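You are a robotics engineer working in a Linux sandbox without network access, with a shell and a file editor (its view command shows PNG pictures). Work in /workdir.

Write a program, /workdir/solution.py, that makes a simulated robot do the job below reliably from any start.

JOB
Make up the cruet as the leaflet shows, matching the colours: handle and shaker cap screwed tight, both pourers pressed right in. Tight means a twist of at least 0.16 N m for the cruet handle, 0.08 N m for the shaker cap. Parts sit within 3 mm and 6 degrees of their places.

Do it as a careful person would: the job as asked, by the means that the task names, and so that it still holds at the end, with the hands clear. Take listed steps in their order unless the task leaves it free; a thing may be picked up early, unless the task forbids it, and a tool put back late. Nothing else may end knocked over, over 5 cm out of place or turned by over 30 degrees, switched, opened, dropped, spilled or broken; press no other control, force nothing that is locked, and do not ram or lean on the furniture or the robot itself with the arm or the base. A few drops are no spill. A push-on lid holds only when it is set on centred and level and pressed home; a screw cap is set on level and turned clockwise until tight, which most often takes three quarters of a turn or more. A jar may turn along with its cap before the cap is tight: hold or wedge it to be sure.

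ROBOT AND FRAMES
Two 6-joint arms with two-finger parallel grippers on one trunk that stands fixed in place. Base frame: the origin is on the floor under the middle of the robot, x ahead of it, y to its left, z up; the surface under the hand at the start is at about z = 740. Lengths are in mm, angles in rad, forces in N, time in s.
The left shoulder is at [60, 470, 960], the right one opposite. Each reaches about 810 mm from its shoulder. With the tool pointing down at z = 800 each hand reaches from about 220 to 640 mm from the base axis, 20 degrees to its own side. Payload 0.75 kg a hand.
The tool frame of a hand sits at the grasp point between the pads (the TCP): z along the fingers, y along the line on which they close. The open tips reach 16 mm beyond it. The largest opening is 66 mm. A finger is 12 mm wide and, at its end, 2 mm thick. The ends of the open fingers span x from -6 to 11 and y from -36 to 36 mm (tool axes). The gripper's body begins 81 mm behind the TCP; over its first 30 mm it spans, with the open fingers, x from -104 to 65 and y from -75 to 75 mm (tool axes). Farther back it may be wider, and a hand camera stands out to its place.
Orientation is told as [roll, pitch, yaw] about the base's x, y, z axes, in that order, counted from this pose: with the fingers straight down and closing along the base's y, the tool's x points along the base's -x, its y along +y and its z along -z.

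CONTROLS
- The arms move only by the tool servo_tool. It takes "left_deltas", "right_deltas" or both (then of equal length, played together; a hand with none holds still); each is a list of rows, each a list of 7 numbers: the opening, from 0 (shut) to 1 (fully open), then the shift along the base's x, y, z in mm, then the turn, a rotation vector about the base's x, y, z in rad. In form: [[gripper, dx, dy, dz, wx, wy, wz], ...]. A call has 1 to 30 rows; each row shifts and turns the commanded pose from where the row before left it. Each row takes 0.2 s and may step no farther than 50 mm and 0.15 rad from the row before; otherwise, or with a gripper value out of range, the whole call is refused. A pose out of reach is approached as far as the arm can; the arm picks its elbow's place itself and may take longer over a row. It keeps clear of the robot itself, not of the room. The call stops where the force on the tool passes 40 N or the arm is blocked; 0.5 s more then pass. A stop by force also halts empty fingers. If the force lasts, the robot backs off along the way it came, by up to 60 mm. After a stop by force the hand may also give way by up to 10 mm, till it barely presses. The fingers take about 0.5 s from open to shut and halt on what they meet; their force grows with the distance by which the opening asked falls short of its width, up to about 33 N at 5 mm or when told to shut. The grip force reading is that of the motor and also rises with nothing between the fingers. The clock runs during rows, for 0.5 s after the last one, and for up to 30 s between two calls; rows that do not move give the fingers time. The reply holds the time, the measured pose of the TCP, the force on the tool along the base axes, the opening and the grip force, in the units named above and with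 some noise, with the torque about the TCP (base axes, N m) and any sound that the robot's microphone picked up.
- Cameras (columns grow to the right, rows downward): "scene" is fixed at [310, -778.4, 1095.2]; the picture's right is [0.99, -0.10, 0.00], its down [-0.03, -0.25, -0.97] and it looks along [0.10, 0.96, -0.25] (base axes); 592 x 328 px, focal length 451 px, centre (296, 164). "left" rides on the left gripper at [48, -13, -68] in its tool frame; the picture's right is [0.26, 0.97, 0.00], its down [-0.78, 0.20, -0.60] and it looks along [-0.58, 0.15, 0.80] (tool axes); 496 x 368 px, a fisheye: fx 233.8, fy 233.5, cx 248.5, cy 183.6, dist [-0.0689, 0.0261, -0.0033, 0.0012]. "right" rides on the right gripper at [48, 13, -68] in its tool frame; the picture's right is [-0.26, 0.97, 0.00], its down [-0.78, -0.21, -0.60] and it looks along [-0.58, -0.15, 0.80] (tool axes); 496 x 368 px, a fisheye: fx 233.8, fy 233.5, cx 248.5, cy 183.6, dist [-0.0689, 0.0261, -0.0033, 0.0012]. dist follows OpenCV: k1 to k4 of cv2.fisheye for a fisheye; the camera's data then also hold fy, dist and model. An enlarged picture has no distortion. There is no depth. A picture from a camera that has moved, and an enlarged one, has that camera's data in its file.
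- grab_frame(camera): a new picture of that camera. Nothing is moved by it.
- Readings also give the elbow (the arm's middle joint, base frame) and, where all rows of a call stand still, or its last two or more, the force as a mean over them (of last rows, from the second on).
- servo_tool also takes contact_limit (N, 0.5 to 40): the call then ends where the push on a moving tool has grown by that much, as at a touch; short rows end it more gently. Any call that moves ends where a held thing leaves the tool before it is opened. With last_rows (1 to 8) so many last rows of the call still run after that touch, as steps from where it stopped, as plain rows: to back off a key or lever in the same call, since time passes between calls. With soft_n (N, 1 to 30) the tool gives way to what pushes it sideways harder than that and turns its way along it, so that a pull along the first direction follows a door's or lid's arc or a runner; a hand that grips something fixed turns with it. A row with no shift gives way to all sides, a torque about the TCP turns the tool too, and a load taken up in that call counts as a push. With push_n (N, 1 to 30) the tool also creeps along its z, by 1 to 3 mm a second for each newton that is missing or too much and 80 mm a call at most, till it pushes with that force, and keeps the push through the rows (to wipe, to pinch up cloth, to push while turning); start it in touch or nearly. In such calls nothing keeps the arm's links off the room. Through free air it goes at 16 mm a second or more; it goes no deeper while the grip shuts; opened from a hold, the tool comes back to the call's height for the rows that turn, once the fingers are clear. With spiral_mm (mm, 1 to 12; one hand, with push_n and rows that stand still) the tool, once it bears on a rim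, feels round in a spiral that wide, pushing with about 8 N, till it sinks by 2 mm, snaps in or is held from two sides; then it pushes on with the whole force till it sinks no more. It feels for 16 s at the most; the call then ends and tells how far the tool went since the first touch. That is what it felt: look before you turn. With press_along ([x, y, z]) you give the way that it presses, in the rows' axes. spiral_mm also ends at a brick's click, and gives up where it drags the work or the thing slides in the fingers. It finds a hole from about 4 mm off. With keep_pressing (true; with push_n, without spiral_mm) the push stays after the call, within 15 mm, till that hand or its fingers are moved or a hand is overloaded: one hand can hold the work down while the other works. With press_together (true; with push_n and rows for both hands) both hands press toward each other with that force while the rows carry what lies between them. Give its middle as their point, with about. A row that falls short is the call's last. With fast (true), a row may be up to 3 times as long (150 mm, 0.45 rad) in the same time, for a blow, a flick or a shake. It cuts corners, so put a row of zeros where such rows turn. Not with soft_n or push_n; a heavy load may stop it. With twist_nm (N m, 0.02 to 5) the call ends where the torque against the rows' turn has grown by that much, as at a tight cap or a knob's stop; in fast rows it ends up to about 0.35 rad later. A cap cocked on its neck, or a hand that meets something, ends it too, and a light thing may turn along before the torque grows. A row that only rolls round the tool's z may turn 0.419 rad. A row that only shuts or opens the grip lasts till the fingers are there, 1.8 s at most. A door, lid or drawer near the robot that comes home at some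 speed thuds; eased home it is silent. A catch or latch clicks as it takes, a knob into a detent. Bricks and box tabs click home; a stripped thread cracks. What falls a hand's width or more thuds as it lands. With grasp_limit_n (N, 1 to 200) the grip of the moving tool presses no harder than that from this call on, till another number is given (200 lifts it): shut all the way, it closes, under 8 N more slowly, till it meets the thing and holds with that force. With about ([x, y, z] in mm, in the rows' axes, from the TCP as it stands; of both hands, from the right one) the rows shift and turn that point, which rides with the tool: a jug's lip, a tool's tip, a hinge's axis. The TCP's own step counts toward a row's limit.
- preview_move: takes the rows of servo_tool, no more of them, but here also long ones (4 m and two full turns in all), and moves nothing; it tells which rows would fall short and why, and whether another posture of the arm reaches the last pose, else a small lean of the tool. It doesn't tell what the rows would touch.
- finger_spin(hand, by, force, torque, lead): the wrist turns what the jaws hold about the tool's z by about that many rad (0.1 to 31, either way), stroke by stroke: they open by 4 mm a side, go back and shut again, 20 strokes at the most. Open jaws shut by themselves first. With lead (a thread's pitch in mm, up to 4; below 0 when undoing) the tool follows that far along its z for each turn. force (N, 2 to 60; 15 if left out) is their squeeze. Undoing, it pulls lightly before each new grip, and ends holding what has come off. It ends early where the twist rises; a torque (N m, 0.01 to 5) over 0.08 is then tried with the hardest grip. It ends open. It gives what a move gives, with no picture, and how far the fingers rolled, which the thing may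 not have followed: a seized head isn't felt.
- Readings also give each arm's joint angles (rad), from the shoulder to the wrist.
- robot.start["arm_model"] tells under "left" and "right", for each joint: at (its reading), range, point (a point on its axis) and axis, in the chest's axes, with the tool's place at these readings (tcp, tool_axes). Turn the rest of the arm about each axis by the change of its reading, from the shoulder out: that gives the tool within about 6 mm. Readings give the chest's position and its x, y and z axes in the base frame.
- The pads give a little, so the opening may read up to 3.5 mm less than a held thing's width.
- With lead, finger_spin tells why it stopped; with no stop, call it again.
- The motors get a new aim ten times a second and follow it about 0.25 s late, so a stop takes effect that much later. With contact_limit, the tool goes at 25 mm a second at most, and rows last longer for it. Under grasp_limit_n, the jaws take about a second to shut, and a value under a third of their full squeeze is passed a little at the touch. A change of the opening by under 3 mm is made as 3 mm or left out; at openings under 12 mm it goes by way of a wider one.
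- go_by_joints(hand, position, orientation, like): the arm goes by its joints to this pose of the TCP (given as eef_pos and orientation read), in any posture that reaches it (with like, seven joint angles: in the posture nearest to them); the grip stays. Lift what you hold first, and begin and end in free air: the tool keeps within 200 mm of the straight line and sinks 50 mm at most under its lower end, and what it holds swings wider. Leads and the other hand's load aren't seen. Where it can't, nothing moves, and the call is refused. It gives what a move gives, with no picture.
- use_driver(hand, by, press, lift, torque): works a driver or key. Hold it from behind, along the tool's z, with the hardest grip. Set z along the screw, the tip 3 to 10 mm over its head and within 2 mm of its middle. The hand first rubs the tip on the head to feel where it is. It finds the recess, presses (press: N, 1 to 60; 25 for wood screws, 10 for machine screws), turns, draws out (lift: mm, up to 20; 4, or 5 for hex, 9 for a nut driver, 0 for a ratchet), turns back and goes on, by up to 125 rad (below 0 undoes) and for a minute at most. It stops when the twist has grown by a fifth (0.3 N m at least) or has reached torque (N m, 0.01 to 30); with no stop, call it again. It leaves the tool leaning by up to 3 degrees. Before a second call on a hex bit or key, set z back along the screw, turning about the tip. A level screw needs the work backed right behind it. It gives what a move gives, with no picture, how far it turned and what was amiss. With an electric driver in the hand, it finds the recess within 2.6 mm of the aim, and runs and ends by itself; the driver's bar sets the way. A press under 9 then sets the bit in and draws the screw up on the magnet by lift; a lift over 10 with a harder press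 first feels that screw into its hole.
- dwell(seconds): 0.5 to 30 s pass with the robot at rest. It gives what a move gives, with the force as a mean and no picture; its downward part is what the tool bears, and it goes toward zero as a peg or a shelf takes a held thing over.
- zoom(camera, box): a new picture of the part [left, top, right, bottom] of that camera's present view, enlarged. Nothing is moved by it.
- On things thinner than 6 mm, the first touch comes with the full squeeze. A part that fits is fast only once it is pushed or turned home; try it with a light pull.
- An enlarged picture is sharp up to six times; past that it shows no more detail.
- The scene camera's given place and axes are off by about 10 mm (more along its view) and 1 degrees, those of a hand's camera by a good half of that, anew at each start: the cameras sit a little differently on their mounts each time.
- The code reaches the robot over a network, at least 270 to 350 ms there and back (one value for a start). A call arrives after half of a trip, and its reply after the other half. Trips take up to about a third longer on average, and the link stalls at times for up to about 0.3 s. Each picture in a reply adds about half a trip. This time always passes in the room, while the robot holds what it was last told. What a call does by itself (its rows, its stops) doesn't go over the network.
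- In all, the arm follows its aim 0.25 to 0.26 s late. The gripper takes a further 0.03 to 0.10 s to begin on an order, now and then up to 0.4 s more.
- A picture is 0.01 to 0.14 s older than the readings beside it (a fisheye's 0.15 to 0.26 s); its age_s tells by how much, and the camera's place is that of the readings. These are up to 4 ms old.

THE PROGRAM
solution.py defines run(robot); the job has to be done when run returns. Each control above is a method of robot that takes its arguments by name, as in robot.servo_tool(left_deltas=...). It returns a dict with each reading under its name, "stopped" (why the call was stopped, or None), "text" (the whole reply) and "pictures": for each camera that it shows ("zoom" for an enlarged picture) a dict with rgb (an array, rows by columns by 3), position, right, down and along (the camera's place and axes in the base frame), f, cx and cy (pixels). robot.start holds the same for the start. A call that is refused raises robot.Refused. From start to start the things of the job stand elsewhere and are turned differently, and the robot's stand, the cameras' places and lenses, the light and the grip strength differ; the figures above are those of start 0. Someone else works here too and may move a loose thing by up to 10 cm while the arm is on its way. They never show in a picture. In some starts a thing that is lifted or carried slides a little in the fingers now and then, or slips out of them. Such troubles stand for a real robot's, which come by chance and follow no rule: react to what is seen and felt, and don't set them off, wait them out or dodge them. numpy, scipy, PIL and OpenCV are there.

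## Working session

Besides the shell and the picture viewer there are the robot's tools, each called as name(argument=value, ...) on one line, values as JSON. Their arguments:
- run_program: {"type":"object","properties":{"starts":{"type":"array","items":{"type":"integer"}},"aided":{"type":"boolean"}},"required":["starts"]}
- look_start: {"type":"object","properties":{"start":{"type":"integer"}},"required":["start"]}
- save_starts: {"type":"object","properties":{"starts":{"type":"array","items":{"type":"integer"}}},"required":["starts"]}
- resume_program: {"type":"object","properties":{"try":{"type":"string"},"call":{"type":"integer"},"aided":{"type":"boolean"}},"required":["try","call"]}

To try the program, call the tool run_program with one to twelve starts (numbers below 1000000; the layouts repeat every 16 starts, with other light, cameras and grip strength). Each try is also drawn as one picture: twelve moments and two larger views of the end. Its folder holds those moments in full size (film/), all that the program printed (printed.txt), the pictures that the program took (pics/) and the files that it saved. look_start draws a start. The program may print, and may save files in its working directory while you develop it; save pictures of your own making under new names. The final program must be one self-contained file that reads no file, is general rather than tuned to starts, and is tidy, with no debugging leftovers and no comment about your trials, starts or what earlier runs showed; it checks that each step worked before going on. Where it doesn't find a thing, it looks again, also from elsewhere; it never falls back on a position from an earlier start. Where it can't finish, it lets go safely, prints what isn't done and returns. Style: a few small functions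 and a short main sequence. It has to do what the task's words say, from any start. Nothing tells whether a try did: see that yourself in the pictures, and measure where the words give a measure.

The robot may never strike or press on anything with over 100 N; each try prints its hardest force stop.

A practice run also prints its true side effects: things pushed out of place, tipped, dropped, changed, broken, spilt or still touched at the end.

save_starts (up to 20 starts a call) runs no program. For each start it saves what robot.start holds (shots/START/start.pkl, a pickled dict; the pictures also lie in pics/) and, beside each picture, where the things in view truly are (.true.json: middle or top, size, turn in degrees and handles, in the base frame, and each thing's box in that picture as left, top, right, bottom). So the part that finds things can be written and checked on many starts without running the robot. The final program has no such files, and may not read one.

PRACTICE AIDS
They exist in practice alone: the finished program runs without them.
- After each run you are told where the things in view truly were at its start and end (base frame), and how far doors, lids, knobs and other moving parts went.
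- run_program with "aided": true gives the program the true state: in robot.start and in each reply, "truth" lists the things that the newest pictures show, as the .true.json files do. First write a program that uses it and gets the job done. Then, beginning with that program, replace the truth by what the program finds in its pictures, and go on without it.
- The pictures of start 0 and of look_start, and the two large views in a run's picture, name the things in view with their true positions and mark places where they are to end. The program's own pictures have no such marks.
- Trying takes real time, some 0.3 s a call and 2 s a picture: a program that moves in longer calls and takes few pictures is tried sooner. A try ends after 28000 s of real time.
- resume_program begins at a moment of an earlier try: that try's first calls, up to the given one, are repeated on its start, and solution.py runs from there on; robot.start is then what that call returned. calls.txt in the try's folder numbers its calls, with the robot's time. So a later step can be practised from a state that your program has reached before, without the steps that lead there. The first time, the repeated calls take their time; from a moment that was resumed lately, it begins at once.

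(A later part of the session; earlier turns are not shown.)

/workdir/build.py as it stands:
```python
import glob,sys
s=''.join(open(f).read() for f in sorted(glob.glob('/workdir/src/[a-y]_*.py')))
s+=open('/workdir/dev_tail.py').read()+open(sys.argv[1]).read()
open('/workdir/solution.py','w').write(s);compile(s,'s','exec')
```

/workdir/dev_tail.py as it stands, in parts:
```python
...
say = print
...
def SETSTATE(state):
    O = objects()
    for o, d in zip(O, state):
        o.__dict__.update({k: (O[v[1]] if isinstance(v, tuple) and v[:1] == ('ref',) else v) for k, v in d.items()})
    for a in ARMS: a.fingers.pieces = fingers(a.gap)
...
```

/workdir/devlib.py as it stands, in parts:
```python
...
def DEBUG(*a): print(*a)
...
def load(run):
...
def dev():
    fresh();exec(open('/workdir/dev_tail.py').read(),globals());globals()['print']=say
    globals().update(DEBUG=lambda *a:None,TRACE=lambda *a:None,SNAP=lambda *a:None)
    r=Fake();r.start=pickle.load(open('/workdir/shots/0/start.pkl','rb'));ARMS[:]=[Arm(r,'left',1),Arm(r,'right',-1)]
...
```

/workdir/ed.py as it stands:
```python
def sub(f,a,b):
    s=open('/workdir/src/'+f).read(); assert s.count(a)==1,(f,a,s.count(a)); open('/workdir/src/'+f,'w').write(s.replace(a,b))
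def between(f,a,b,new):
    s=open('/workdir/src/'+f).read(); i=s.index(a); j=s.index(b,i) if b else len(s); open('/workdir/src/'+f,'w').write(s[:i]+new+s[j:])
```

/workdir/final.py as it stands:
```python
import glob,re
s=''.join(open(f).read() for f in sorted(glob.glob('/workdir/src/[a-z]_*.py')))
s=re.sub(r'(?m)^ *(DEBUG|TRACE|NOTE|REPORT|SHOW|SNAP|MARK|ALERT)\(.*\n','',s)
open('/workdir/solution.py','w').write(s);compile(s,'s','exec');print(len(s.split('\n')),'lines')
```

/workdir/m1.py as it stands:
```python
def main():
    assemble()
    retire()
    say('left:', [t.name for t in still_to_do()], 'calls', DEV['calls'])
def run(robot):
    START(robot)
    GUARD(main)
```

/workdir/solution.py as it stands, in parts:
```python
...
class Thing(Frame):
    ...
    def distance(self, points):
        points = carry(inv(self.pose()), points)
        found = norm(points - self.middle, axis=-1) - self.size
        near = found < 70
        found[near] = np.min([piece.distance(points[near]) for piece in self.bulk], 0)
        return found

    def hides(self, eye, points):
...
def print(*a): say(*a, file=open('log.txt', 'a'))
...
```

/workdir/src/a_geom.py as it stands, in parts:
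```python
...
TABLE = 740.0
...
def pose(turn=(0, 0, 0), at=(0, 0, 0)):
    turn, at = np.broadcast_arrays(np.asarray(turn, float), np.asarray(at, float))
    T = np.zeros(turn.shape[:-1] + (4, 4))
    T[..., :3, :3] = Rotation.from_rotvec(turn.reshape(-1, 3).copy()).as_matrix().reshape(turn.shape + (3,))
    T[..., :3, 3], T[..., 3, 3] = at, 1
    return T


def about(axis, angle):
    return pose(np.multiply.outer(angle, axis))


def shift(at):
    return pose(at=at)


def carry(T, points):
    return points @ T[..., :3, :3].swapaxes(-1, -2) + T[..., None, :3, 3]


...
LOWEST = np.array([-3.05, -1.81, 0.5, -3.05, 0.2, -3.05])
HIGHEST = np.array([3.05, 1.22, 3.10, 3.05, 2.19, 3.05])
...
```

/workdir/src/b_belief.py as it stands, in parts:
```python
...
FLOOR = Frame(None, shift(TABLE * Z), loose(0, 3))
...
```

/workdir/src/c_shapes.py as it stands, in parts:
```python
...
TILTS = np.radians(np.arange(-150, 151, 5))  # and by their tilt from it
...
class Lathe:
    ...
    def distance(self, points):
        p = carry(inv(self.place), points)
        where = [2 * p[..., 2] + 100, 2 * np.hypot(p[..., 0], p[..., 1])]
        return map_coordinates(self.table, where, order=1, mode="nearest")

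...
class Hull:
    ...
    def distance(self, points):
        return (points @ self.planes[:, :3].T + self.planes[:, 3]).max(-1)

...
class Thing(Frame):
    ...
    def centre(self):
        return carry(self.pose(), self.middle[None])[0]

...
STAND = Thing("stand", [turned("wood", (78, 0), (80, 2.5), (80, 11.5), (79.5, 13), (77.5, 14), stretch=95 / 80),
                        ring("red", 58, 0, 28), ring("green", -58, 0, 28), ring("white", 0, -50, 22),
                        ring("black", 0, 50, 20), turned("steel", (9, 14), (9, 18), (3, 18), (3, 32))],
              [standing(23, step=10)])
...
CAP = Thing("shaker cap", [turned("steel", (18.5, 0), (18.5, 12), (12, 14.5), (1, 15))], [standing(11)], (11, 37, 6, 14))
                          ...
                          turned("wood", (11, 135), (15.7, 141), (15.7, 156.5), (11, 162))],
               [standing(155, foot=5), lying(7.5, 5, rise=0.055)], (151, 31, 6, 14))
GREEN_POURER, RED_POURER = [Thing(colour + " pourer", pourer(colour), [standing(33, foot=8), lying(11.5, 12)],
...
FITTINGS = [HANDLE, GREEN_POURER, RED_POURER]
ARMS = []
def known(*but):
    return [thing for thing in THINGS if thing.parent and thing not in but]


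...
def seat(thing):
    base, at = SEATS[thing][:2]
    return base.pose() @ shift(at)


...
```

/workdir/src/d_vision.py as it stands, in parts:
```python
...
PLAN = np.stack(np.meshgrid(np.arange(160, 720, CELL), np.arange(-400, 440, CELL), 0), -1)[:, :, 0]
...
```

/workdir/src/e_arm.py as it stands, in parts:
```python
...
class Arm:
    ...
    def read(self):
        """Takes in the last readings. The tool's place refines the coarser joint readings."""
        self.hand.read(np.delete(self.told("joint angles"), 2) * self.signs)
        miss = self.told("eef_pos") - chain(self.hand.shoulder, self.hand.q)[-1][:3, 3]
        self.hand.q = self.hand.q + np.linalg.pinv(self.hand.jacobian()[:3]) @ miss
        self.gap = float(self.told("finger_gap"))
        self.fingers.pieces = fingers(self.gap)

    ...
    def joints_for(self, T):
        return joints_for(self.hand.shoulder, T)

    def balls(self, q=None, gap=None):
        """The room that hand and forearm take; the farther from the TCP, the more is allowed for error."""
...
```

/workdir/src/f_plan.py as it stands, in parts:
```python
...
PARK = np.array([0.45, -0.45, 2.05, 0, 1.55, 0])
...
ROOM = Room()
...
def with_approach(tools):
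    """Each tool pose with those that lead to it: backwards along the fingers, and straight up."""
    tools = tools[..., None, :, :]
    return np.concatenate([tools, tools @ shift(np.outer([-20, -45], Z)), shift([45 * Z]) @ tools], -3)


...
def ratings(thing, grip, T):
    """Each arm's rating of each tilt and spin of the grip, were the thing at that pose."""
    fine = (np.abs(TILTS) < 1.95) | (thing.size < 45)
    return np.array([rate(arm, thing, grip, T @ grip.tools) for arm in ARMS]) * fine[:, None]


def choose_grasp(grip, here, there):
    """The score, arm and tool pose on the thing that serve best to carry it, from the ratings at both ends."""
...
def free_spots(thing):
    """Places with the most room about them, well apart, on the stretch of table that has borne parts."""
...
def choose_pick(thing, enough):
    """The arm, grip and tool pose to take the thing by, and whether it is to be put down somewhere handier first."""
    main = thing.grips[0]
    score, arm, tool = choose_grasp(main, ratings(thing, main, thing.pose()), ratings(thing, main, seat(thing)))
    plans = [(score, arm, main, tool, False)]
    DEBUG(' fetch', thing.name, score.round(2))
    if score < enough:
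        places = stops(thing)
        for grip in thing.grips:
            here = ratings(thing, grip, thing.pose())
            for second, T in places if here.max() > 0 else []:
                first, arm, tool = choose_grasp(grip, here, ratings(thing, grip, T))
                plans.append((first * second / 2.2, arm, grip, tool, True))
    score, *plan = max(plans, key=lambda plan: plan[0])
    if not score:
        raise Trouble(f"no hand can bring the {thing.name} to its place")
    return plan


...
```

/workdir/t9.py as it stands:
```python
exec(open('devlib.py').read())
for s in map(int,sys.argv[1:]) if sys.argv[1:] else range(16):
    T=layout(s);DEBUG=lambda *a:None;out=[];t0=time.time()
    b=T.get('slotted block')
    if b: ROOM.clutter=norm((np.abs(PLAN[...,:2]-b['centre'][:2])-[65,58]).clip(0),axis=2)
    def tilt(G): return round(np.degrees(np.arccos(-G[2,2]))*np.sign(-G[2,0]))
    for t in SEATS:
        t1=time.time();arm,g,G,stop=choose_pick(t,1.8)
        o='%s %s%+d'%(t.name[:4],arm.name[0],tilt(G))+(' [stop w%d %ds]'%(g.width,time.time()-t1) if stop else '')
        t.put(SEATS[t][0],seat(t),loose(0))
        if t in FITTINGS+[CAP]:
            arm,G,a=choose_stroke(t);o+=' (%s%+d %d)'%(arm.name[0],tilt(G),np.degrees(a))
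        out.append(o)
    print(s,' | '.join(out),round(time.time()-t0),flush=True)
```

```bash
cd /workdir; python3 - <<'E'
exec(open('ed.py').read())
sub('c_shapes.py','rise=0.055)], (151, 31, 6, 14))','rise=0.055)], (151, 31, 6, 14), (112, 10, 4, 10))')
E
cat > t23.py <<'E'
exec(open('devlib.py').read())
dev();DEBUG=say
def why(t,g,T,lim=-4):
  for arm in ARMS:
    tools=with_approach(T@g.tools);q=arm.joints_for(tools)
    m=np.nan_to_num(np.minimum(q-LOWEST,HIGHEST-q),nan=-1).min((-2,-1))
    obs=[o for o in known(t)]+[ROOM];rows=[]
    for i,j in np.argwhere(m>0):
        P=tools[i,j,0]
        if abs(TILTS[i])>1.6: continue
        b=arm.balls(q[i,j],g.opening)
        d=[((o.distance(b.centres)-b.radii).min(),getattr(o,'name','room')) for o in obs]+[((b.centres[...,2]-FLOOR.pose()[2,3]-b.radii).min(),'floor')]
        d.sort()
        if d[0][0]>lim: rows.append((d[0][0],arm.name,round(np.degrees(TILTS[i])),j*10,P[:3,2].round(2),'reach %.2f'%m[i,j],[(round(a,1),n) for a,n in d[:3]]))
    for r in sorted(rows,key=lambda r:-r[0])[:6]: say(*r[1:])
if __name__=='__main__':
  for k in (882,910):
    state=pickle.load(open('runs/030_start44/mark%d.pkl'%k,'rb'))[0];SETSTATE(state)
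    for a in ARMS: a.hand.read(PARK*a.signs)
    t=CAP;g=t.grips[0]
    say(STAND.centre().round(),t.centre().round(),seat(t)[:3,3].round())
    say('here',ratings(t,g,t.pose()).max(2).round(1)[:,12:-12]);say('there',ratings(t,g,seat(t)).max(2).round(1)[:,12:-12])
    why(t,g,seat(t))
E
python3 t23.py | sed 's/np.float64//g;s/np.int64//g'; sed -n 505,560p runs/030_start44/log.txt | cut -c1-150 | grep -v "still\|# stock"
```

```text
[368. -10. 754.] [269. 173. 745.] [374. -59. 799.]
here [[-0.  -0.  -0.  -0.  -0.  -0.1 -0.1  0.5  1.   1.   1.   1.   1.   1.   1.   1.   1.   1.   1.   1.   1.   1.   1.   1.   1.   1.   1.   1.   1.  -0.2 -0.1 -0.  -0.1 -0.  -0.  -0.1 -0.2]
 [-0.1 -0.  -0.  -0.2 -0.  -0.4 -0.3 -0.  -0.1 -0.3 -0.4 -0.  -0.3 -0.  -1.  -1.  -1.  -1.  -1.  -1.  -1.  -1.  -0.2 -0.1 -0.1 -0.4 -0.3 -0.  -0.1 -0.3 -0.3 -0.3 -0.1 -0.2 -0.1 -0.1 -0.2]]
there [[-0.1 -0.1 -0.  -0.1 -0.  -0.3 -0.1 -0.2 -0.  -0.  -0.1 -0.3 -0.2 -0.6 -1.  -0.5 -0.2 -1.  -1.  -0.4 -0.1 -0.  -1.  -0.4 -0.1 -0.2 -0.1 -0.3 -0.1 -0.  -0.2 -0.3 -0.5 -0.8 -0.1 -0.3 -0. ]
 [ 0.2  1.   1.   1.   1.   1.   1.   1.   1.   1.   1.   1.   1.   1.   1.   1.   0.8  0.6  0.1 -0.1  0.1  0.7  1.   1.   1.   1.   1.   1.   1.   1.   1.   1.   1.  -0.5 -0.  -0.1 -0.4]]
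right -80 210 [-0.11  0.98 -0.17] reach 0.33 [((10.0), 'salt shaker'), ((16.6), 'floor'), ((28.2), 'vinegar bottle')]
right -80 240 [-0.59  0.79 -0.17] reach 0.18 [((10.0), 'salt shaker'), ((16.5), 'floor'), ((21.3), 'vinegar bottle')]
right -80 220 [-0.28  0.94 -0.17] reach 0.33 [((10.0), 'salt shaker'), ((16.5), 'floor'), ((25.4), 'vinegar bottle')]
right -80 200 [ 0.06  0.98 -0.17] reach 0.19 [((10.0), 'salt shaker'), ((16.6), 'floor'), ((26.6), 'oil bottle')]
right -80 190 [ 0.23  0.96 -0.17] reach 0.07 [((10.0), 'salt shaker'), ((16.6), 'floor'), ((24.9), 'oil bottle')]
right -80 230 [-0.44  0.88 -0.17] reach 0.26 [((10.0), 'salt shaker'), ((16.5), 'floor'), ((23.7), 'vinegar bottle')]
[367. -12. 754.] [269. 174. 745.] [373. -61. 799.]
here [[-0.  -0.  -0.  -0.1 -0.  -0.  -0.1  0.5  1.   1.   1.   1.   1.   1.   1.   1.   1.   1.   1.   1.   1.   1.   1.   1.   1.   1.   1.   1.   1.  -0.1 -0.  -0.  -0.1 -0.1 -0.  -0.1 -0.2]
 [-0.1 -0.  -0.  -0.2 -0.  -0.3 -0.2 -0.1 -0.  -0.  -0.4  0.  -0.3 -0.  -1.  -1.  -1.  -1.  -1.  -1.  -1.  -1.  -0.3 -0.1 -0.1 -0.3 -0.2 -0.1 -0.  -0.  -0.2 -0.3 -0.1 -0.2 -0.1 -0.1 -0.2]]
there [[-0.2 -0.1 -0.  -0.1 -0.5 -0.3 -0.2 -0.  -0.2 -0.2 -0.4 -0.2 -0.5 -1.  -0.2 -0.  -0.1 -1.  -1.  -0.9 -0.  -0.  -1.  -0.9 -0.3 -0.1 -0.3 -0.2 -0.2 -0.1 -0.2 -0.4 -0.6 -0.  -0.1 -0.3 -0. ]
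 [ 0.2  1.   1.   1.   1.   1.   1.   1.   1.   1.   1.   1.   1.   1.   1.   1.   0.9  0.7  0.2 -0.   0.1  0.7  1.   1.   1.   1.   1.   1.   1.   1.   1.   1.   1.  -0.4 -0.8 -0.1 -0.4]]
right -80 200 [ 0.06  0.98 -0.17] reach 0.20 [((10.0), 'salt shaker'), ((16.6), 'floor'), ((26.6), 'oil bottle')]
right -80 190 [ 0.23  0.96 -0.17] reach 0.07 [((10.0), 'salt shaker'), ((16.8), 'floor'), ((24.8), 'oil bottle')]
right -80 220 [-0.28  0.95 -0.17] reach 0.33 [((10.0), 'salt shaker'), ((13.9), 'room'), ((16.4), 'floor')]
right -80 250 [-0.72  0.68 -0.17] reach 0.05 [((10.0), 'salt shaker'), ((16.1), 'floor'), ((17.2), 'vinegar bottle')]
right -80 210 [-0.11  0.98 -0.17] reach 0.33 [((10.0), 'salt shaker'), ((16.5), 'floor'), ((28.5), 'vinegar bottle')]
right -75 230 [-0.43  0.87 -0.25] reach 0.31 [((9.8), 'salt shaker'), ((23.9), 'vinegar bottle'), ((24.2), 'room')]
MARK down salt shaker call 873 t 1856.1
  look 878 stand 0.60/0.75 stand*3 0.59/0.75 saltsh 0.42/0.77 saltsh*3 0.43/0.78 saltsh*8 0.43/0.77
  # released salt sh err [-1.1 -0.1  0.9] tilt 0.2 0 true 367 -59 781 yaw 167
MARK mounted salt shaker call 878 t 1863.7
  # done salt sh err [-1.1 -0.1  0.9] tilt 0.2 0 true 367 -59 781 yaw 167
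  off seat salt shaker 0.7 1.0 0.0
MARK done salt shaker call 878 t 1863.7
  route 714.0
 fetch shaker cap 0.0
Trouble: no hand can bring the shaker cap to its place
MARK trouble call 882 t 1885.9
MARK stock call 910 t 1954.6
  off seat handle 0.7 0.4 0.3
  off seat pepper pot 0.4 -0.0 0.3
  off seat oil bottle 0.7 1.2 0.0
  off seat vinegar bottle 0.6 0.4 0.4
  off seat green pourer 0.4 0.2 0.4
  off seat red pourer 0.8 -10.0 1.7
  off seat salt shaker 0.4 1.1 0.4
 fetch shaker cap 1.75
 pick shaker cap left 37 tilt nan
  look 914 shaker 0.73
  look 916 shaker 0.72
  # at shaker  err [1.7 2.9 0.6] tilt 1.1 0 true 261 173 747 yaw 105
  gap 35.9 33.0 [-2.1  2.1  3.8]
  off centre 0.5
  look 926 shaker 0.55 shaker*3 0.52 shaker*8 0.49
  # lifted shaker  err [ 1.4  3.1 -0. ] tilt 0.9 0 true 263 174 788 yaw 100
 set aside shaker cap 0.5
  look 940 shaker 0.75
  # aside shaker  err [1.2 2.4 0.5] tilt 0.1 0 true 278 145 747 yaw 98
 fetch shaker cap 2.36
 pick shaker cap right 37 tilt 25.0
  route 1216.0
  look 945 shaker 0.77
  look 947 shaker 0.69
  # at shaker  err [-0.2 -0.   0.6] tilt 0.3 0 true 278 145 747 yaw 98
```

```bash
cd /workdir; python3 - <<'E'
exec(open('ed.py').read())
between('f_plan.py','def free_spots(','def choose_pick(','''def free_spots(thing, apart):
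    """Places with room about them, the roomiest first, on the stretch of table that has borne parts."""
    points = PLAN[::6, ::6].reshape(-1, 3) + (TABLE + 10) * Z
    points = points[(points[:, :2] > [260, ROOM.span[0]]).all(1) & (points[:, :2] < [500, ROOM.span[1] - 35]).all(1)]
    room, spots = np.min([o.distance(points) for o in known(thing) + [ROOM]], 0), []
    for k in np.argsort(-room):
        if room[k] > 42 and all(norm(points[k, :2] - spot) > apart for spot in spots):
            spots.append(points[k, :2])
    return spots


def stops(thing):
    """Poses to put the thing down in, each with the score of the best grasp that leads from there to its seat."""
    main, found = thing.grips[0], []
    there = ratings(thing, main, seat(thing))
    for rest, _, step in thing.rests[1:] if thing in FITTINGS else thing.rests:
        headings = np.radians(np.arange(0, 360, max(step, 60)))
        spots = free_spots(thing, 30)[:60] if len(headings) == 1 else free_spots(thing, 70)[:10]
        for (x, y), heading in itertools.product(spots, headings):
            T = FLOOR.pose() @ shift([x, y, 0]) @ about(Z, heading) @ shift(-rest[:3, :3] @ thing.middle * [1, 1, 0]) @ rest
            if min(o.distance(carry(T, thing.skin)).min() for o in known(thing) + [ROOM]) > 15:
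                found.append((choose_grasp(main, ratings(thing, main, T), there)[0], T))
    return [(score, T) for score, T in found if score > 0]


''')
E
cat > t24.py <<'E'
exec(open('devlib.py').read())
dev();DEBUG=say
state=pickle.load(open('runs/030_start44/mark882.pkl','rb'))[0];SETSTATE(state)
for a in ARMS: a.hand.read(PARK*a.signs)
t=CAP;g=t.grips[0];t0=time.time();here=ratings(t,g,t.pose());say(time.time()-t0)
st=stops(t);say(len(st),time.time()-t0)
for s,T in st:
    f=choose_grasp(g,here,ratings(t,g,T))[0]
    if f>0: say(T[:2,3],round(s,2),round(f,2))
E
python3 t24.py; time python3 t9.py 12 14 4
```

```text
0.3692929744720459
56 19.80882167816162
[ 292. -184.] 3.04 2.05
[292. 152.] 2.34 3.2
[ 268. -148.] 3.04 2.07
[ 328. -172.] 3.04 2.19
[328. 152.] 2.28 3.2
[268. 128.] 2.25 3.2
12 hand r-30 (l+5 160) | pepp l+40 | oil  l-10 | vine r-15 | gree l+105 [stop w14 43s] (l+15 119) | red  r-75 (l+35 40) | salt l+20 [stop w36 41s] | shak r+30 (r+25 80) 92
14 hand l-70 [stop w10 4s] (l+0 270) | pepp l-15 | oil  l+0 | vine r-15 | gree l+0 (l+25 160) | red  r-35 (l+0 80) | salt l-20 | shak l+15 (l+25 80) 11
4 hand l+80 (l+20 119) | pepp r+50 | oil  l+0 | vine r-5 | gree l-35 (l+15 119) | red  r+55 [stop w14 27s] (r+15 90) | salt l-20 | shak l+15 (l+25 80) 33
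real	2m16.789s
user	2m12.338s
sys	0m8.108s
```

```bash
cd /workdir; python3 - <<'E'
exec(open('ed.py').read())
sub('f_plan.py','''    return [(score, T) for score, T in found if score > 0]
''','''    return found
''')
sub('f_plan.py','''        places = stops(thing)
''','''        places = [(second, T) for second, T in stops(thing) if second > 0]
''')
E
python3 final.py && python3 - <<'E'
import ast,builtins
s=open('/workdir/solution.py').read();t=ast.parse(s)
names={n.id for n in ast.walk(t) if isinstance(n,ast.Name) and isinstance(n.ctx,ast.Load)}
bound={n.id for n in ast.walk(t) if isinstance(n,ast.Name) and isinstance(n.ctx,ast.Store)}|{n.name for n in ast.walk(t) if isinstance(n,(ast.FunctionDef,ast.ClassDef))}|{n.arg for n in ast.walk(t) if isinstance(n,ast.arg)}|{(a.asname or a.name) for n in ast.walk(t) if isinstance(n,(ast.Import,ast.ImportFrom)) for a in n.names}|{n.name for n in ast.walk(t) if isinstance(n,ast.ExceptHandler)}
print('undefined',names-bound-set(dir(builtins)));print('unused',bound-names)
E
python3 build.py m1.py
```

```text
1440 lines
undefined set()
unused {'loosen', 'sway', 'call', 'align', 'attach', 'screws', 'hides', 'distance', 'edges', 'error', 'recall', 'send', 'bias', 'add', 'told', 'relax', 'follow', 'pivot', 'fit', 'cover', '__init__', 'jaws', 'chart', 'in_sight', 'project', 'hub', 'read', '_', 'put', 'glide', 'outline', 'jacobian', 'centre', 'learn', 'PLAY'}
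```

run_program(starts=[48,49,50,51,52,55,56,58,60,61,62,63], aided=true)

```text
start 48: the program ran to its end; ended at 1818 s after 951 calls; force stops 0; side effects: none; picture: runs/032_start48/film.png
truly, at the start (base frame, mm): cruet stand middle [460.0, 23.0, 756.0], turned -89.0 degrees; oil bottle middle [465.0, 197.0, 793.0], turned 21.0 degrees; vinegar bottle middle [369.0, -204.0, 793.0], turned -140.0 degrees; salt shaker middle [398.0, 200.0, 767.0], turned -84.0 degrees; pepper pot middle [473.0, -201.0, 769.0], turned -108.0 degrees; cruet handle middle [593.0, 25.0, 826.0], turned 90.0 degrees; green pourer middle [607.0, 204.0, 751.0], turned 176.0 degrees; red pourer middle [607.0, -108.0, 751.0], turned 88.0 degrees; shaker cap middle [340.0, 141.0, 747.0], turned 75.0 degrees; burner bar middle [583.0, -258.0, 775.0], turned -90.0 degrees; burner bar middle [583.0, -292.0, 775.0], turned -90.0 degrees; burner bar middle [583.0, -326.0, 775.0], turned -90.0 degrees; slotted block middle [583.0, -292.0, 751.0], turned -90.0 degrees; cruet parts block middle [593.0, 25.0, 751.0], turned -90.0 degrees; thumb nut middle [698.0, -275.0, 747.0], turned 90.0 degrees
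truly, at the end (base frame, mm): cruet stand middle [455.0, 46.0, 756.0], turned -78.0 degrees; oil bottle middle [443.0, 103.0, 807.0], turned -57.0 degrees; vinegar bottle middle [466.0, -11.0, 807.0], turned 110.0 degrees; salt shaker middle [405.0, 36.0, 781.0], turned 122.0 degrees; pepper pot middle [504.0, 57.0, 783.0], turned -86.0 degrees; cruet handle middle [455.0, 46.0, 839.0], turned 38.0 degrees; green pourer middle [443.0, 103.0, 876.0], turned 62.0 degrees; red pourer middle [466.0, -11.0, 876.0], turned -97.0 degrees; shaker cap middle [405.0, 36.0, 808.0], turned -99.0 degrees; burner bar middle [583.0, -326.0, 775.0], turned -90.0 degrees; burner bar middle [583.0, -292.0, 775.0], turned -90.0 degrees; burner bar middle [583.0, -258.0, 775.0], turned -90.0 degrees
left: [] calls 951
real 2610 cpu 193

start 49: the program ran to its end; ended at 1417 s after 760 calls; force stops 0; side effects: none; picture: runs/032_start49/film.png
truly, at the start (base frame, mm): cruet stand middle [351.0, 85.0, 756.0], turned -97.0 degrees; oil bottle middle [481.0, 235.0, 793.0], turned 90.0 degrees; vinegar bottle middle [412.0, -128.0, 793.0], turned -18.0 degrees; salt shaker middle [402.0, 271.0, 767.0], turned -80.0 degrees; pepper pot middle [539.0, -120.0, 769.0], turned 74.0 degrees; cruet handle middle [543.0, 75.0, 826.0], turned 90.0 degrees; green pourer middle [565.0, 216.0, 751.0], turned -118.0 degrees; red pourer middle [485.0, 76.0, 751.0], turned 164.0 degrees; shaker cap middle [277.0, 248.0, 747.0], turned 85.0 degrees; burner bar middle [533.0, -208.0, 775.0], turned -90.0 degrees; burner bar middle [533.0, -242.0, 775.0], turned -90.0 degrees; cruet parts block middle [543.0, 75.0, 751.0], turned -90.0 degrees; slotted block middle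 [533.0, -242.0, 751.0], turned -90.0 degrees; burner bar middle [533.0, -276.0, 775.0], turned -90.0 degrees; thumb nut middle [648.0, -225.0, 747.0], turned 90.0 degrees; cruet leaflet middle [725.0, 83.0, 873.0], turned -86.0 degrees
truly, at the end (base frame, mm): cruet stand middle [341.0, 89.0, 756.0], turned -98.0 degrees; oil bottle middle [348.0, 147.0, 807.0], turned -7.0 degrees; vinegar bottle middle [333.0, 31.0, 807.0], turned 50.0 degrees; salt shaker middle [291.0, 96.0, 781.0], turned 94.0 degrees; pepper pot middle [391.0, 81.0, 783.0], turned -163.0 degrees; cruet handle middle [341.0, 89.0, 839.0], turned -8.0 degrees; green pourer middle [349.0, 147.0, 877.0], turned 69.0 degrees; red pourer middle [333.0, 31.0, 876.0], turned 179.0 degrees; shaker cap middle [291.0, 96.0, 808.0], turned 57.0 degrees; burner bar middle [533.0, -276.0, 775.0], turned -90.0 degrees; burner bar middle [533.0, -242.0, 775.0], turned -90.0 degrees; burner frame middle [555.0, -450.0, 794.0], turned -90.0 degrees; burner bar middle [533.0, -208.0, 775.0], turned -90.0 degrees; slotted block middle [533.0, -242.0, 751.0], turned -90.0 degrees
left: [] calls 760
real 1990 cpu 124

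start 50: the program ran to its end; ended at 1851 s after 960 calls; force stops 0; side effects: none; picture: runs/032_start50/film.png
truly, at the start (base frame, mm): cruet stand middle [373.0, 19.0, 756.0], turned -99.0 degrees; oil bottle middle [460.0, 195.0, 793.0], turned 83.0 degrees; vinegar bottle middle [307.0, -189.0, 793.0], turned 62.0 degrees; salt shaker middle [372.0, 241.0, 767.0], turned -154.0 degrees; pepper pot middle [382.0, -170.0, 769.0], turned 7.0 degrees; cruet handle middle [558.0, 65.0, 826.0], turned 74.0 degrees; green pourer middle [579.0, 179.0, 751.0], turned -9.0 degrees; red pourer middle [498.0, -165.0, 751.0], turned -101.0 degrees; shaker cap middle [250.0, 173.0, 747.0], turned 80.0 degrees; burner bar middle [533.0, -258.0, 775.0], turned -90.0 degrees; burner bar middle [533.0, -292.0, 775.0], turned -90.0 degrees; slotted block middle [533.0, -292.0, 751.0], turned -90.0 degrees; burner bar middle [533.0, -326.0, 775.0], turned -90.0 degrees; cruet parts block middle [558.0, 65.0, 751.0], turned -106.0 degrees; thumb nut middle [648.0, -275.0, 747.0], turned 90.0 degrees; cruet leaflet middle [732.0, -14.0, 873.0], turned -92.0 degrees
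truly, at the end (base frame, mm): cruet stand middle [320.0, -31.0, 756.0], turned -87.0 degrees; oil bottle middle [316.0, 27.0, 807.0], turned -3.0 degrees; vinegar bottle middle [323.0, -89.0, 807.0], turned 160.0 degrees; salt shaker middle [269.0, -34.0, 781.0], turned 36.0 degrees; pepper pot middle [370.0, -27.0, 783.0], turned -26.0 degrees; cruet handle middle [320.0, -31.0, 839.0], turned -2.0 degrees; green pourer middle [316.0, 27.0, 876.0], turned 48.0 degrees; red pourer middle [323.0, -89.0, 876.0], turned -88.0 degrees; shaker cap middle [269.0, -34.0, 808.0], turned 81.0 degrees; burner bar middle [533.0, -326.0, 775.0], turned -90.0 degrees; burner bar middle [533.0, -292.0, 775.0], turned -90.0 degrees; burner bar middle [533.0, -258.0, 775.0], turned -90.0 degrees; slotted block middle [533.0, -292.0, 751.0], turned -90.0 degrees; burner frame middle [555.0, -500.0, 794.0], turned -90.0 degrees
! 92 the stand isn't where it was
! 568 the green pourer isn't right home
left: [] calls 960
real 2489 cpu 139

start 51: the program ran to its end; ended at 2045 s after 971 calls; force stops 0; side effects: none; picture: runs/032_start51/film.png
truly, at the start (base frame, mm): cruet stand middle [353.0, 10.0, 756.0], turned -84.0 degrees; oil bottle middle [408.0, 199.0, 793.0], turned 103.0 degrees; vinegar bottle middle [501.0, -148.0, 793.0], turned 77.0 degrees; salt shaker middle [329.0, 230.0, 767.0], turned 165.0 degrees; pepper pot middle [482.0, -66.0, 769.0], turned 33.0 degrees; cruet handle middle [522.0, 74.0, 826.0], turned 103.0 degrees; green pourer middle [525.0, 176.0, 751.0], turned 95.0 degrees; red pourer middle [554.0, -79.0, 751.0], turned 84.0 degrees; shaker cap middle [261.0, 159.0, 747.0], turned -176.0 degrees; burner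 bar middle [533.0, -258.0, 775.0], turned -90.0 degrees; burner bar middle [533.0, -292.0, 775.0], turned -90.0 degrees; burner bar middle [533.0, -326.0, 775.0], turned -90.0 degrees; slotted block middle [533.0, -292.0, 751.0], turned -90.0 degrees; cruet parts block middle [522.0, 74.0, 751.0], turned -77.0 degrees; thumb nut middle [648.0, -275.0, 747.0], turned 90.0 degrees
truly, at the end (base frame, mm): cruet stand middle [340.0, 19.0, 756.0], turned -85.0 degrees; oil bottle middle [335.0, 77.0, 807.0], turned 20.0 degrees; vinegar bottle middle [345.0, -40.0, 807.0], turned 163.0 degrees; salt shaker middle [290.0, 15.0, 781.0], turned 4.0 degrees; pepper pot middle [390.0, 23.0, 783.0], turned 159.0 degrees; cruet handle middle [340.0, 19.0, 839.0], turned 57.0 degrees; green pourer middle [335.0, 77.0, 876.0], turned 23.0 degrees; red pourer middle [345.0, -40.0, 876.0], turned 150.0 degrees; shaker cap middle [290.0, 15.0, 808.0], turned -169.0 degrees; burner bar middle [533.0, -326.0, 775.0], turned -90.0 degrees; burner bar middle [533.0, -292.0, 775.0], turned -90.0 degrees; burner bar middle [533.0, -258.0, 775.0], turned -90.0 degrees; slotted block middle [533.0, -292.0, 751.0], turned -90.0 degrees; burner frame middle [555.0, -500.0, 794.0], turned -90.0 degrees
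! 370 missed the green pourer
! 417 missed the green pourer
! 463 missed the green pourer
! 617 the red pourer isn't where it was
left: [] calls 971
real 2766 cpu 249

start 52: the program ran to its end; ended at 2044 s after 1064 calls; force stops 0; side effects: none; picture: runs/032_start52/film.png
truly, at the start (base frame, mm): cruet stand middle [440.0, 24.0, 756.0], turned -87.0 degrees; oil bottle middle [488.0, 221.0, 793.0], turned -74.0 degrees; vinegar bottle middle [481.0, -196.0, 793.0], turned -173.0 degrees; salt shaker middle [314.0, 85.0, 767.0], turned -75.0 degrees; pepper pot middle [395.0, -189.0, 769.0], turned -67.0 degrees; cruet handle middle [542.0, 76.0, 753.0], turned -87.0 degrees; green pourer middle [613.0, 145.0, 751.0], turned -145.0 degrees; red pourer middle [622.0, -95.0, 751.0], turned -82.0 degrees; shaker cap middle [332.0, 187.0, 747.0], turned 107.0 degrees; burner bar middle [583.0, -258.0, 775.0], turned -90.0 degrees; burner bar middle [583.0, -292.0, 775.0], turned -90.0 degrees; cruet parts block middle [599.0, 1.0, 751.0], turned -91.0 degrees; slotted block middle [583.0, -292.0, 751.0], turned -90.0 degrees; burner bar middle [583.0, -326.0, 775.0], turned -90.0 degrees
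truly, at the end (base frame, mm): cruet stand middle [417.0, 39.0, 756.0], turned -91.0 degrees; oil bottle middle [417.0, 97.0, 807.0], turned -159.0 degrees; vinegar bottle middle [416.0, -19.0, 807.0], turned 87.0 degrees; salt shaker middle [366.0, 40.0, 781.0], turned -5.0 degrees; pepper pot middle [467.0, 40.0, 783.0], turned 22.0 degrees; cruet handle middle [417.0, 39.0, 839.0], turned -179.0 degrees; green pourer middle [417.0, 97.0, 877.0], turned 47.0 degrees; red pourer middle [416.0, -19.0, 876.0], turned -125.0 degrees; shaker cap middle [366.0, 40.0, 808.0], turned -137.0 degrees; burner bar middle [583.0, -326.0, 775.0], turned -90.0 degrees; burner bar middle [583.0, -292.0, 775.0], turned -90.0 degrees; burner bar middle [583.0, -258.0, 775.0], turned -90.0 degrees
! 812 the shaker cap isn't right home
! 886 the shaker cap isn't right home
left: [] calls 1064
real 2858 cpu 207

start 55: the program ran to its end; ended at 1768 s after 921 calls; force stops 0; side effects: none; picture: runs/032_start55/film.png
truly, at the start (base frame, mm): cruet stand middle [384.0, 32.0, 756.0], turned -89.0 degrees; oil bottle middle [411.0, 209.0, 793.0], turned 51.0 degrees; vinegar bottle middle [463.0, -123.0, 793.0], turned -129.0 degrees; salt shaker middle [334.0, 227.0, 767.0], turned 91.0 degrees; pepper pot middle [299.0, -170.0, 769.0], turned 139.0 degrees; cruet handle middle [544.0, 75.0, 826.0], turned 92.0 degrees; green pourer middle [502.0, 131.0, 751.0], turned 148.0 degrees; red pourer middle [560.0, -154.0, 751.0], turned 82.0 degrees; shaker cap middle [263.0, 190.0, 747.0], turned 91.0 degrees; cruet parts block middle [544.0, 75.0, 751.0], turned -88.0 degrees; burner bar middle [533.0, -258.0, 775.0], turned -90.0 degrees; burner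 bar middle [533.0, -292.0, 775.0], turned -90.0 degrees
truly, at the end (base frame, mm): cruet stand middle [376.0, 44.0, 756.0], turned -95.0 degrees; oil bottle middle [380.0, 102.0, 807.0], turned -44.0 degrees; vinegar bottle middle [370.0, -15.0, 807.0], turned -48.0 degrees; salt shaker middle [326.0, 48.0, 781.0], turned -72.0 degrees; pepper pot middle [427.0, 39.0, 783.0], turned 156.0 degrees; cruet handle middle [376.0, 44.0, 839.0], turned 19.0 degrees; green pourer middle [380.0, 102.0, 876.0], turned -23.0 degrees; red pourer middle [370.0, -15.0, 876.0], turned -108.0 degrees; shaker cap middle [326.0, 48.0, 808.0], turned 95.0 degrees; burner bar middle [533.0, -326.0, 775.0], turned -90.0 degrees; burner bar middle [533.0, -292.0, 775.0], turned -90.0 degrees; burner bar middle [533.0, -258.0, 775.0], turned -90.0 degrees; slotted block middle [533.0, -292.0, 751.0], turned -90.0 degrees; burner frame middle [555.0, -500.0, 794.0], turned -90.0 degrees
! 359 missed the green pourer
! 563 the red pourer doesn't go down
left: [] calls 921
real 2544 cpu 175

start 56: the program ran to its end; ended at 1511 s after 839 calls; force stops 0; side effects: none; picture: runs/032_start56/film.png
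truly, at the start (base frame, mm): cruet stand middle [457.0, 21.0, 756.0], turned -89.0 degrees; oil bottle middle [572.0, 222.0, 793.0], turned 94.0 degrees; vinegar bottle middle [511.0, -160.0, 793.0], turned 31.0 degrees; salt shaker middle [325.0, 50.0, 767.0], turned -113.0 degrees; pepper pot middle [316.0, -73.0, 769.0], turned -155.0 degrees; cruet handle middle [595.0, 27.0, 826.0], turned 91.0 degrees; green pourer middle [593.0, 87.0, 779.0], turned -89.0 degrees; red pourer middle [596.0, -33.0, 779.0], turned -89.0 degrees; shaker cap middle [343.0, 164.0, 747.0], turned 170.0 degrees; burner bar middle [583.0, -258.0, 775.0], turned -90.0 degrees; burner bar middle [583.0, -292.0, 775.0], turned -90.0 degrees; burner bar middle [583.0, -326.0, 775.0], turned -90.0 degrees; slotted block middle [583.0, -292.0, 751.0], turned -90.0 degrees; cruet parts block middle [595.0, 27.0, 751.0], turned -89.0 degrees; thumb nut middle [698.0, -275.0, 747.0], turned 90.0 degrees; thumb nut middle [698.0, -335.0, 747.0], turned 90.0 degrees
truly, at the end (base frame, mm): cruet stand middle [449.0, 34.0, 756.0], turned -86.0 degrees; oil bottle middle [444.0, 92.0, 807.0], turned 7.0 degrees; vinegar bottle middle [453.0, -24.0, 807.0], turned 105.0 degrees; salt shaker middle [399.0, 30.0, 781.0], turned 5.0 degrees; pepper pot middle [500.0, 38.0, 783.0], turned -141.0 degrees; cruet handle middle [449.0, 34.0, 839.0], turned 51.0 degrees; green pourer middle [444.0, 92.0, 876.0], turned -157.0 degrees; red pourer middle [453.0, -24.0, 876.0], turned -85.0 degrees; shaker cap middle [399.0, 30.0, 809.0], turned -86.0 degrees; burner bar middle [583.0, -326.0, 775.0], turned -90.0 degrees; burner bar middle [583.0, -292.0, 775.0], turned -90.0 degrees; burner bar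 middle [583.0, -258.0, 775.0], turned -90.0 degrees; slotted block middle [583.0, -292.0, 751.0], turned -90.0 degrees
! 717 the shaker cap isn't right home
left: [] calls 839
real 2091 cpu 128

start 58: the program ran to its end; ended at 1863 s after 982 calls; force stops 1, the hardest at 40 N; side effects: none; picture: runs/032_start58/film.png
truly, at the start (base frame, mm): cruet stand middle [448.0, 25.0, 756.0], turned -90.0 degrees; oil bottle middle [318.0, 91.0, 793.0], turned -147.0 degrees; vinegar bottle middle [485.0, -128.0, 793.0], turned 38.0 degrees; salt shaker middle [456.0, 214.0, 767.0], turned 79.0 degrees; pepper pot middle [394.0, -151.0, 769.0], turned -10.0 degrees; cruet handle middle [597.0, 119.0, 826.0], turned 100.0 degrees; green pourer middle [586.0, 178.0, 779.0], turned -80.0 degrees; red pourer middle [585.0, -133.0, 751.0], turned 5.0 degrees; shaker cap middle [358.0, 221.0, 747.0], turned 57.0 degrees; cruet parts block middle [597.0, 119.0, 751.0], turned -80.0 degrees; burner bar middle [583.0, -258.0, 775.0], turned -90.0 degrees; burner bar middle [583.0, -292.0, 775.0], turned -90.0 degrees; burner bar middle [583.0, -326.0, 775.0], turned -90.0 degrees; slotted block middle [583.0, -292.0, 751.0], turned -90.0 degrees
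truly, at the end (base frame, mm): cruet stand middle [429.0, 38.0, 756.0], turned -89.0 degrees; oil bottle middle [428.0, 96.0, 807.0], turned 123.0 degrees; vinegar bottle middle [430.0, -21.0, 807.0], turned 107.0 degrees; salt shaker middle [379.0, 36.0, 781.0], turned 165.0 degrees; pepper pot middle [478.0, 38.0, 783.0], turned -49.0 degrees; cruet handle middle [429.0, 38.0, 839.0], turned 62.0 degrees; green pourer middle [428.0, 96.0, 876.0], turned -126.0 degrees; red pourer middle [430.0, -21.0, 878.0], turned -119.0 degrees; shaker cap middle [379.0, 36.0, 808.0], turned 105.0 degrees; burner bar middle [583.0, -326.0, 775.0], turned -90.0 degrees; burner bar middle [583.0, -292.0, 775.0], turned -90.0 degrees; burner bar middle [583.0, -258.0, 775.0], turned -90.0 degrees; slotted block middle [583.0, -292.0, 751.0], turned -90.0 degrees
! 717 the shaker cap isn't right home
left: [] calls 982
real 2550 cpu 127

start 60: the program ran to its end; ended at 2283 s after 1120 calls; force stops 0; side effects: none; picture: runs/032_start60/film.png
truly, at the start (base frame, mm): cruet stand middle [367.0, 4.0, 756.0], turned 1.0 degrees; oil bottle middle [567.0, 143.0, 793.0], turned -3.0 degrees; vinegar bottle middle [416.0, -243.0, 793.0], turned 3.0 degrees; salt shaker middle [470.0, 128.0, 767.0], turned -90.0 degrees; pepper pot middle [332.0, -169.0, 769.0], turned 45.0 degrees; cruet handle middle [579.0, -60.0, 826.0], turned 77.0 degrees; green pourer middle [546.0, 70.0, 751.0], turned 68.0 degrees; red pourer middle [401.0, -129.0, 751.0], turned -144.0 degrees; shaker cap middle [261.0, 173.0, 747.0], turned 105.0 degrees; burner bar middle [533.0, -308.0, 775.0], turned -90.0 degrees; burner bar middle [533.0, -342.0, 775.0], turned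 -90.0 degrees; burner bar middle [533.0, -376.0, 775.0], turned -90.0 degrees; slotted block middle [533.0, -342.0, 751.0], turned -90.0 degrees; thumb nut middle [648.0, -325.0, 747.0], turned 90.0 degrees; thumb nut middle [648.0, -385.0, 747.0], turned 90.0 degrees; cruet parts block middle [579.0, -60.0, 751.0], turned -103.0 degrees
truly, at the end (base frame, mm): cruet stand middle [355.0, -14.0, 756.0], turned 2.0 degrees; oil bottle middle [297.0, -16.0, 807.0], turned 30.0 degrees; vinegar bottle middle [414.0, -12.0, 807.0], turned -175.0 degrees; salt shaker middle [356.0, -63.0, 781.0], turned -123.0 degrees; pepper pot middle [355.0, 35.0, 783.0], turned 73.0 degrees; cruet handle middle [355.0, -14.0, 839.0], turned 78.0 degrees; green pourer middle [298.0, -16.0, 878.0], turned 120.0 degrees; red pourer middle [414.0, -12.0, 876.0], turned -158.0 degrees; shaker cap middle [356.0, -63.0, 808.0], turned -93.0 degrees; burner bar middle [533.0, -376.0, 775.0], turned -90.0 degrees; burner bar middle [533.0, -342.0, 775.0], turned -90.0 degrees; burner bar middle [533.0, -308.0, 775.0], turned -90.0 degrees; slotted block middle [533.0, -342.0, 751.0], turned -90.0 degrees; burner frame middle [555.0, -550.0, 794.0], turned -90.0 degrees
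! 503 the red pourer isn't where it was
! 814 the shaker cap isn't right home
! 869 the shaker cap isn't right home
left: [] calls 1120
real 3200 cpu 351

start 61: the program ran to its end; ended at 1615 s after 830 calls; force stops 0; side effects: none; picture: runs/032_start61/film.png
truly, at the start (base frame, mm): cruet stand middle [366.0, 126.0, 756.0], turned -91.0 degrees; oil bottle middle [466.0, 307.0, 793.0], turned -8.0 degrees; vinegar bottle middle [527.0, -76.0, 793.0], turned 149.0 degrees; salt shaker middle [338.0, 269.0, 767.0], turned 41.0 degrees; pepper pot middle [415.0, -62.0, 769.0], turned -10.0 degrees; cruet handle middle [526.0, 115.0, 826.0], turned 88.0 degrees; green pourer middle [570.0, 269.0, 751.0], turned 31.0 degrees; red pourer middle [524.0, 55.0, 779.0], turned -92.0 degrees; shaker cap middle [245.0, 254.0, 747.0], turned 109.0 degrees; burner bar middle [533.0, -158.0, 775.0], turned -90.0 degrees; burner bar middle [533.0, -192.0, 775.0], turned -90.0 degrees; burner bar middle [533.0, -226.0, 775.0], turned -90.0 degrees; slotted block middle [533.0, -192.0, 751.0], turned -90.0 degrees; cruet parts block middle [526.0, 115.0, 751.0], turned -92.0 degrees; thumb nut middle [648.0, -175.0, 747.0], turned 90.0 degrees; thumb nut middle [648.0, -235.0, 747.0], turned 90.0 degrees
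truly, at the end (base frame, mm): cruet stand middle [352.0, 135.0, 756.0], turned -91.0 degrees; oil bottle middle [352.0, 193.0, 807.0], turned -98.0 degrees; vinegar bottle middle [351.0, 76.0, 807.0], turned -145.0 degrees; salt shaker middle [301.0, 135.0, 781.0], turned 52.0 degrees; pepper pot middle [402.0, 133.0, 783.0], turned -82.0 degrees; cruet handle middle [352.0, 135.0, 839.0], turned -17.0 degrees; green pourer middle [352.0, 193.0, 877.0], turned 44.0 degrees; red pourer middle [350.0, 76.0, 876.0], turned -22.0 degrees; shaker cap middle [301.0, 135.0, 808.0], turned -54.0 degrees; burner frame middle [555.0, -400.0, 794.0], turned -90.0 degrees; burner bar middle [533.0, -226.0, 775.0], turned -90.0 degrees; burner bar middle [533.0, -192.0, 775.0], turned -90.0 degrees; burner bar middle [533.0, -574.0, 775.0], turned -90.0 degrees; burner bar middle [533.0, -158.0, 775.0], turned -90.0 degrees
left: [] calls 830
real 2266 cpu 127

start 62: the program ran to its end; ended at 1677 s after 884 calls; force stops 0; side effects: none; picture: runs/032_start62/film.png
truly, at the start (base frame, mm): cruet stand middle [386.0, 113.0, 756.0], turned -93.0 degrees; oil bottle middle [579.0, 308.0, 793.0], turned -3.0 degrees; vinegar bottle middle [351.0, -137.0, 793.0], turned 83.0 degrees; salt shaker middle [409.0, 318.0, 767.0], turned 36.0 degrees; pepper pot middle [327.0, -28.0, 769.0], turned -145.0 degrees; cruet handle middle [603.0, 83.0, 752.0], turned 176.0 degrees; green pourer middle [535.0, 187.0, 779.0], turned -83.0 degrees; red pourer middle [557.0, -37.0, 751.0], turned -90.0 degrees; shaker cap middle [278.0, 264.0, 747.0], turned 75.0 degrees; cruet parts block middle [543.0, 128.0, 751.0], turned -83.0 degrees; burner bar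 middle [533.0, -158.0, 775.0], turned -90.0 degrees; burner bar middle [533.0, -192.0, 775.0], turned -90.0 degrees; burner bar middle [533.0, -226.0, 775.0], turned -90.0 degrees; slotted block middle [533.0, -192.0, 751.0], turned -90.0 degrees
truly, at the end (base frame, mm): cruet stand middle [377.0, 115.0, 756.0], turned -92.0 degrees; oil bottle middle [379.0, 172.0, 807.0], turned -96.0 degrees; vinegar bottle middle [375.0, 58.0, 807.0], turned 148.0 degrees; salt shaker middle [327.0, 117.0, 781.0], turned -129.0 degrees; pepper pot middle [427.0, 113.0, 783.0], turned -144.0 degrees; cruet handle middle [377.0, 115.0, 839.0], turned 66.0 degrees; green pourer middle [379.0, 172.0, 876.0], turned -173.0 degrees; red pourer middle [375.0, 58.0, 876.0], turned -106.0 degrees; shaker cap middle [327.0, 117.0, 808.0], turned 140.0 degrees; burner frame middle [555.0, -400.0, 794.0], turned -90.0 degrees; burner bar middle [533.0, -226.0, 775.0], turned -90.0 degrees; burner bar middle [533.0, -192.0, 775.0], turned -90.0 degrees; burner bar middle [533.0, -574.0, 775.0], turned -90.0 degrees; burner bar middle [533.0, -158.0, 775.0], turned -90.0 degrees; slotted block middle [533.0, -192.0, 751.0], turned -90.0 degrees
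! 530 missed the red pourer
! 594 the salt shaker isn't where it was
left: [] calls 884
real 2302 cpu 151

start 63: the program ran to its end; ended at 2646 s after 1299 calls; force stops 0; side effects: none; picture: runs/032_start63/film.png
truly, at the start (base frame, mm): cruet stand middle [442.0, 29.0, 756.0], turned -83.0 degrees; oil bottle middle [589.0, 193.0, 793.0], turned -89.0 degrees; vinegar bottle middle [524.0, -178.0, 793.0], turned 1.0 degrees; salt shaker middle [405.0, 178.0, 767.0], turned 177.0 degrees; pepper pot middle [406.0, -181.0, 769.0], turned -30.0 degrees; cruet handle middle [593.0, 22.0, 826.0], turned 96.0 degrees; green pourer middle [509.0, 186.0, 751.0], turned -84.0 degrees; red pourer middle [610.0, -74.0, 751.0], turned -105.0 degrees; shaker cap middle [291.0, 89.0, 747.0], turned 103.0 degrees; burner bar middle [583.0, -258.0, 775.0], turned -90.0 degrees; burner bar middle [583.0, -292.0, 775.0], turned -90.0 degrees; burner bar middle [583.0, -326.0, 775.0], turned -90.0 degrees; slotted block middle [583.0, -292.0, 751.0], turned -90.0 degrees; cruet parts block middle [593.0, 22.0, 751.0], turned -84.0 degrees; thumb nut middle [698.0, -275.0, 747.0], turned 90.0 degrees; thumb nut middle [698.0, -335.0, 747.0], turned 90.0 degrees
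truly, at the end (base frame, mm): cruet stand middle [432.0, 40.0, 756.0], turned -78.0 degrees; oil bottle middle [419.0, 96.0, 807.0], turned -167.0 degrees; vinegar bottle middle [444.0, -17.0, 807.0], turned 75.0 degrees; salt shaker middle [382.0, 30.0, 781.0], turned 178.0 degrees; pepper pot middle [481.0, 51.0, 783.0], turned -100.0 degrees; cruet handle middle [432.0, 40.0, 839.0], turned 58.0 degrees; green pourer middle [419.0, 96.0, 876.0], turned 160.0 degrees; red pourer middle [444.0, -17.0, 876.0], turned -94.0 degrees; shaker cap middle [382.0, 30.0, 808.0], turned 75.0 degrees; burner bar middle [583.0, -326.0, 775.0], turned -90.0 degrees; burner bar middle [583.0, -292.0, 775.0], turned -90.0 degrees; burner bar middle [583.0, -258.0, 775.0], turned -90.0 degrees
! 90 can't find the red pourer
! 177 can't find the red pourer
! 266 can't find the red pourer
! 614 the pepper pot isn't where it was
left: [] calls 1299
real 3438 cpu 275
```

```bash
cd /workdir; for s in 58 60; do echo == $s; grep -n -A16 "MARK mounted red pourer\|MARK mounted green pourer" runs/032_start$s/log.txt | grep -v "route\|look\|MARK\|fetch\|pick" | cut -c1-210; done; grep -h "pressed" runs/032_start*/log.txt | tr '\n' ';'
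```

```text
== 58
268-  stroke left -15.0 70 140
273-  # at green p err [0.5 1.2 0.8] tilt 0.8 3 true 435 92 882 yaw -124
274-  gap 21.4 29.0 [-2.   2.   2.7]
275-  !! 493 heard: snap
276-  pressed 30 True [ 4.3 -3.5 26.8]
279-  # done green p err [ 0.  -0.   0.7] tilt 0.1 0 true 434 93 876 yaw -122
280-  off seat green pourer 0.3 -0.0 0.1
--
306-  stroke right -15.0 200 110
311-  # at red pou err [-0.7  0.1  0.4] tilt 0.6 1 true 444 -23 882 yaw -116
312-  gap 21.4 29.0 [-4.6 -5.5  0.4]
313-  STOP 564 stopped in row 1 (right hand): the force on the tool passed its limit at 40 N (the readings are from after the stop); the commanded pose is now the measured one
314-  pressed 40 False [-7.6 -9.   0.2]
317-  # done red pou err [ 0.2 -0.5  1. ] tilt 0.2 1 true 443 -23 878 yaw -116
318-  off seat red pourer 0.4 2.3 0.2
== 60
262-  stroke left -25.0 350 80
267-  # at green p err [-0.6  0.1 -0.3] tilt 0.6 3 true 299 -10 883 yaw 120
268-  gap 21.5 25.3 [-1.2  2.   2. ]
269-  !! 492 heard: snap
270-  pressed 25 True [ 2.7  0.3 28.6]
273-  # done green p err [-0.2  0.4  0.5] tilt 0.3 2 true 299 -10 878 yaw 123
274-  off seat green pourer 0.1 1.6 0.1
--
343-  stroke left -30.0 270 40
348-  # at red pou err [ 0.2 -1.1 -0.2] tilt 0.6 3 true 416 -2 883 yaw -153
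349-  gap 21.5 24.9 [-4.7  6.6  1.4]
350-  !! 589 heard: snap
351-  pressed 30 True [ 0.8 -5.2 31.9]
354-  # done red pou err [ 0.7 -1.   0.6] tilt 0.2 0 true 415 0 876 yaw -155
355-  off seat red pourer 0.2 0.5 0.2
  pressed 30 True [ 6.2 -7.2 29.3];  pressed 25 True [ 0.5  5.1 26.7];  pressed 35 True [ 4.9 -2.  30.1];  pressed 30 True [ 6.8 11.3 28.6];  pressed 40 False [ 1.6  0.1 35.1];  pressed 30 True [ 6.2 -7.5 28. ];  pressed 30 True [-1.4  5.  28.3];  pressed 30 True [ 8.2 -7.2 29. ];  pressed 35 True [ 0.5  2.8 28.1];  pressed 35 True [ 8.8 -9.3 31.4];  pressed 30 True [ 6.7 10.6 29.1];  pressed 35 True [ 3.6 -4.2 29.9];  pressed 40 True [-8.4 -3.  27.9];  pressed 35 True [ 0.9 -2.  26.6];  pressed 35 True [-1.5  2.5 28.6];  pressed 30 True [ 4.3 -3.5 26.8];  pressed 40 False [-7.6 -9.   0.2];  pressed 25 True [ 2.7  0.3 28.6];  pressed 30 True [ 0.8 -5.2 31.9];  pressed 35 True [ 5.4 -3.8 30.3];  pressed 35 True [ 0.1 -0.6 27.8];  pressed 35 True [ 5.3 -3.1 30.3];  pressed 35 True [ 2.2 -3.9 26.2];  pressed 30 True [ 8.4 -6.9 28.8];  pressed 30 True [ 0.6  4.4 26.7];
```

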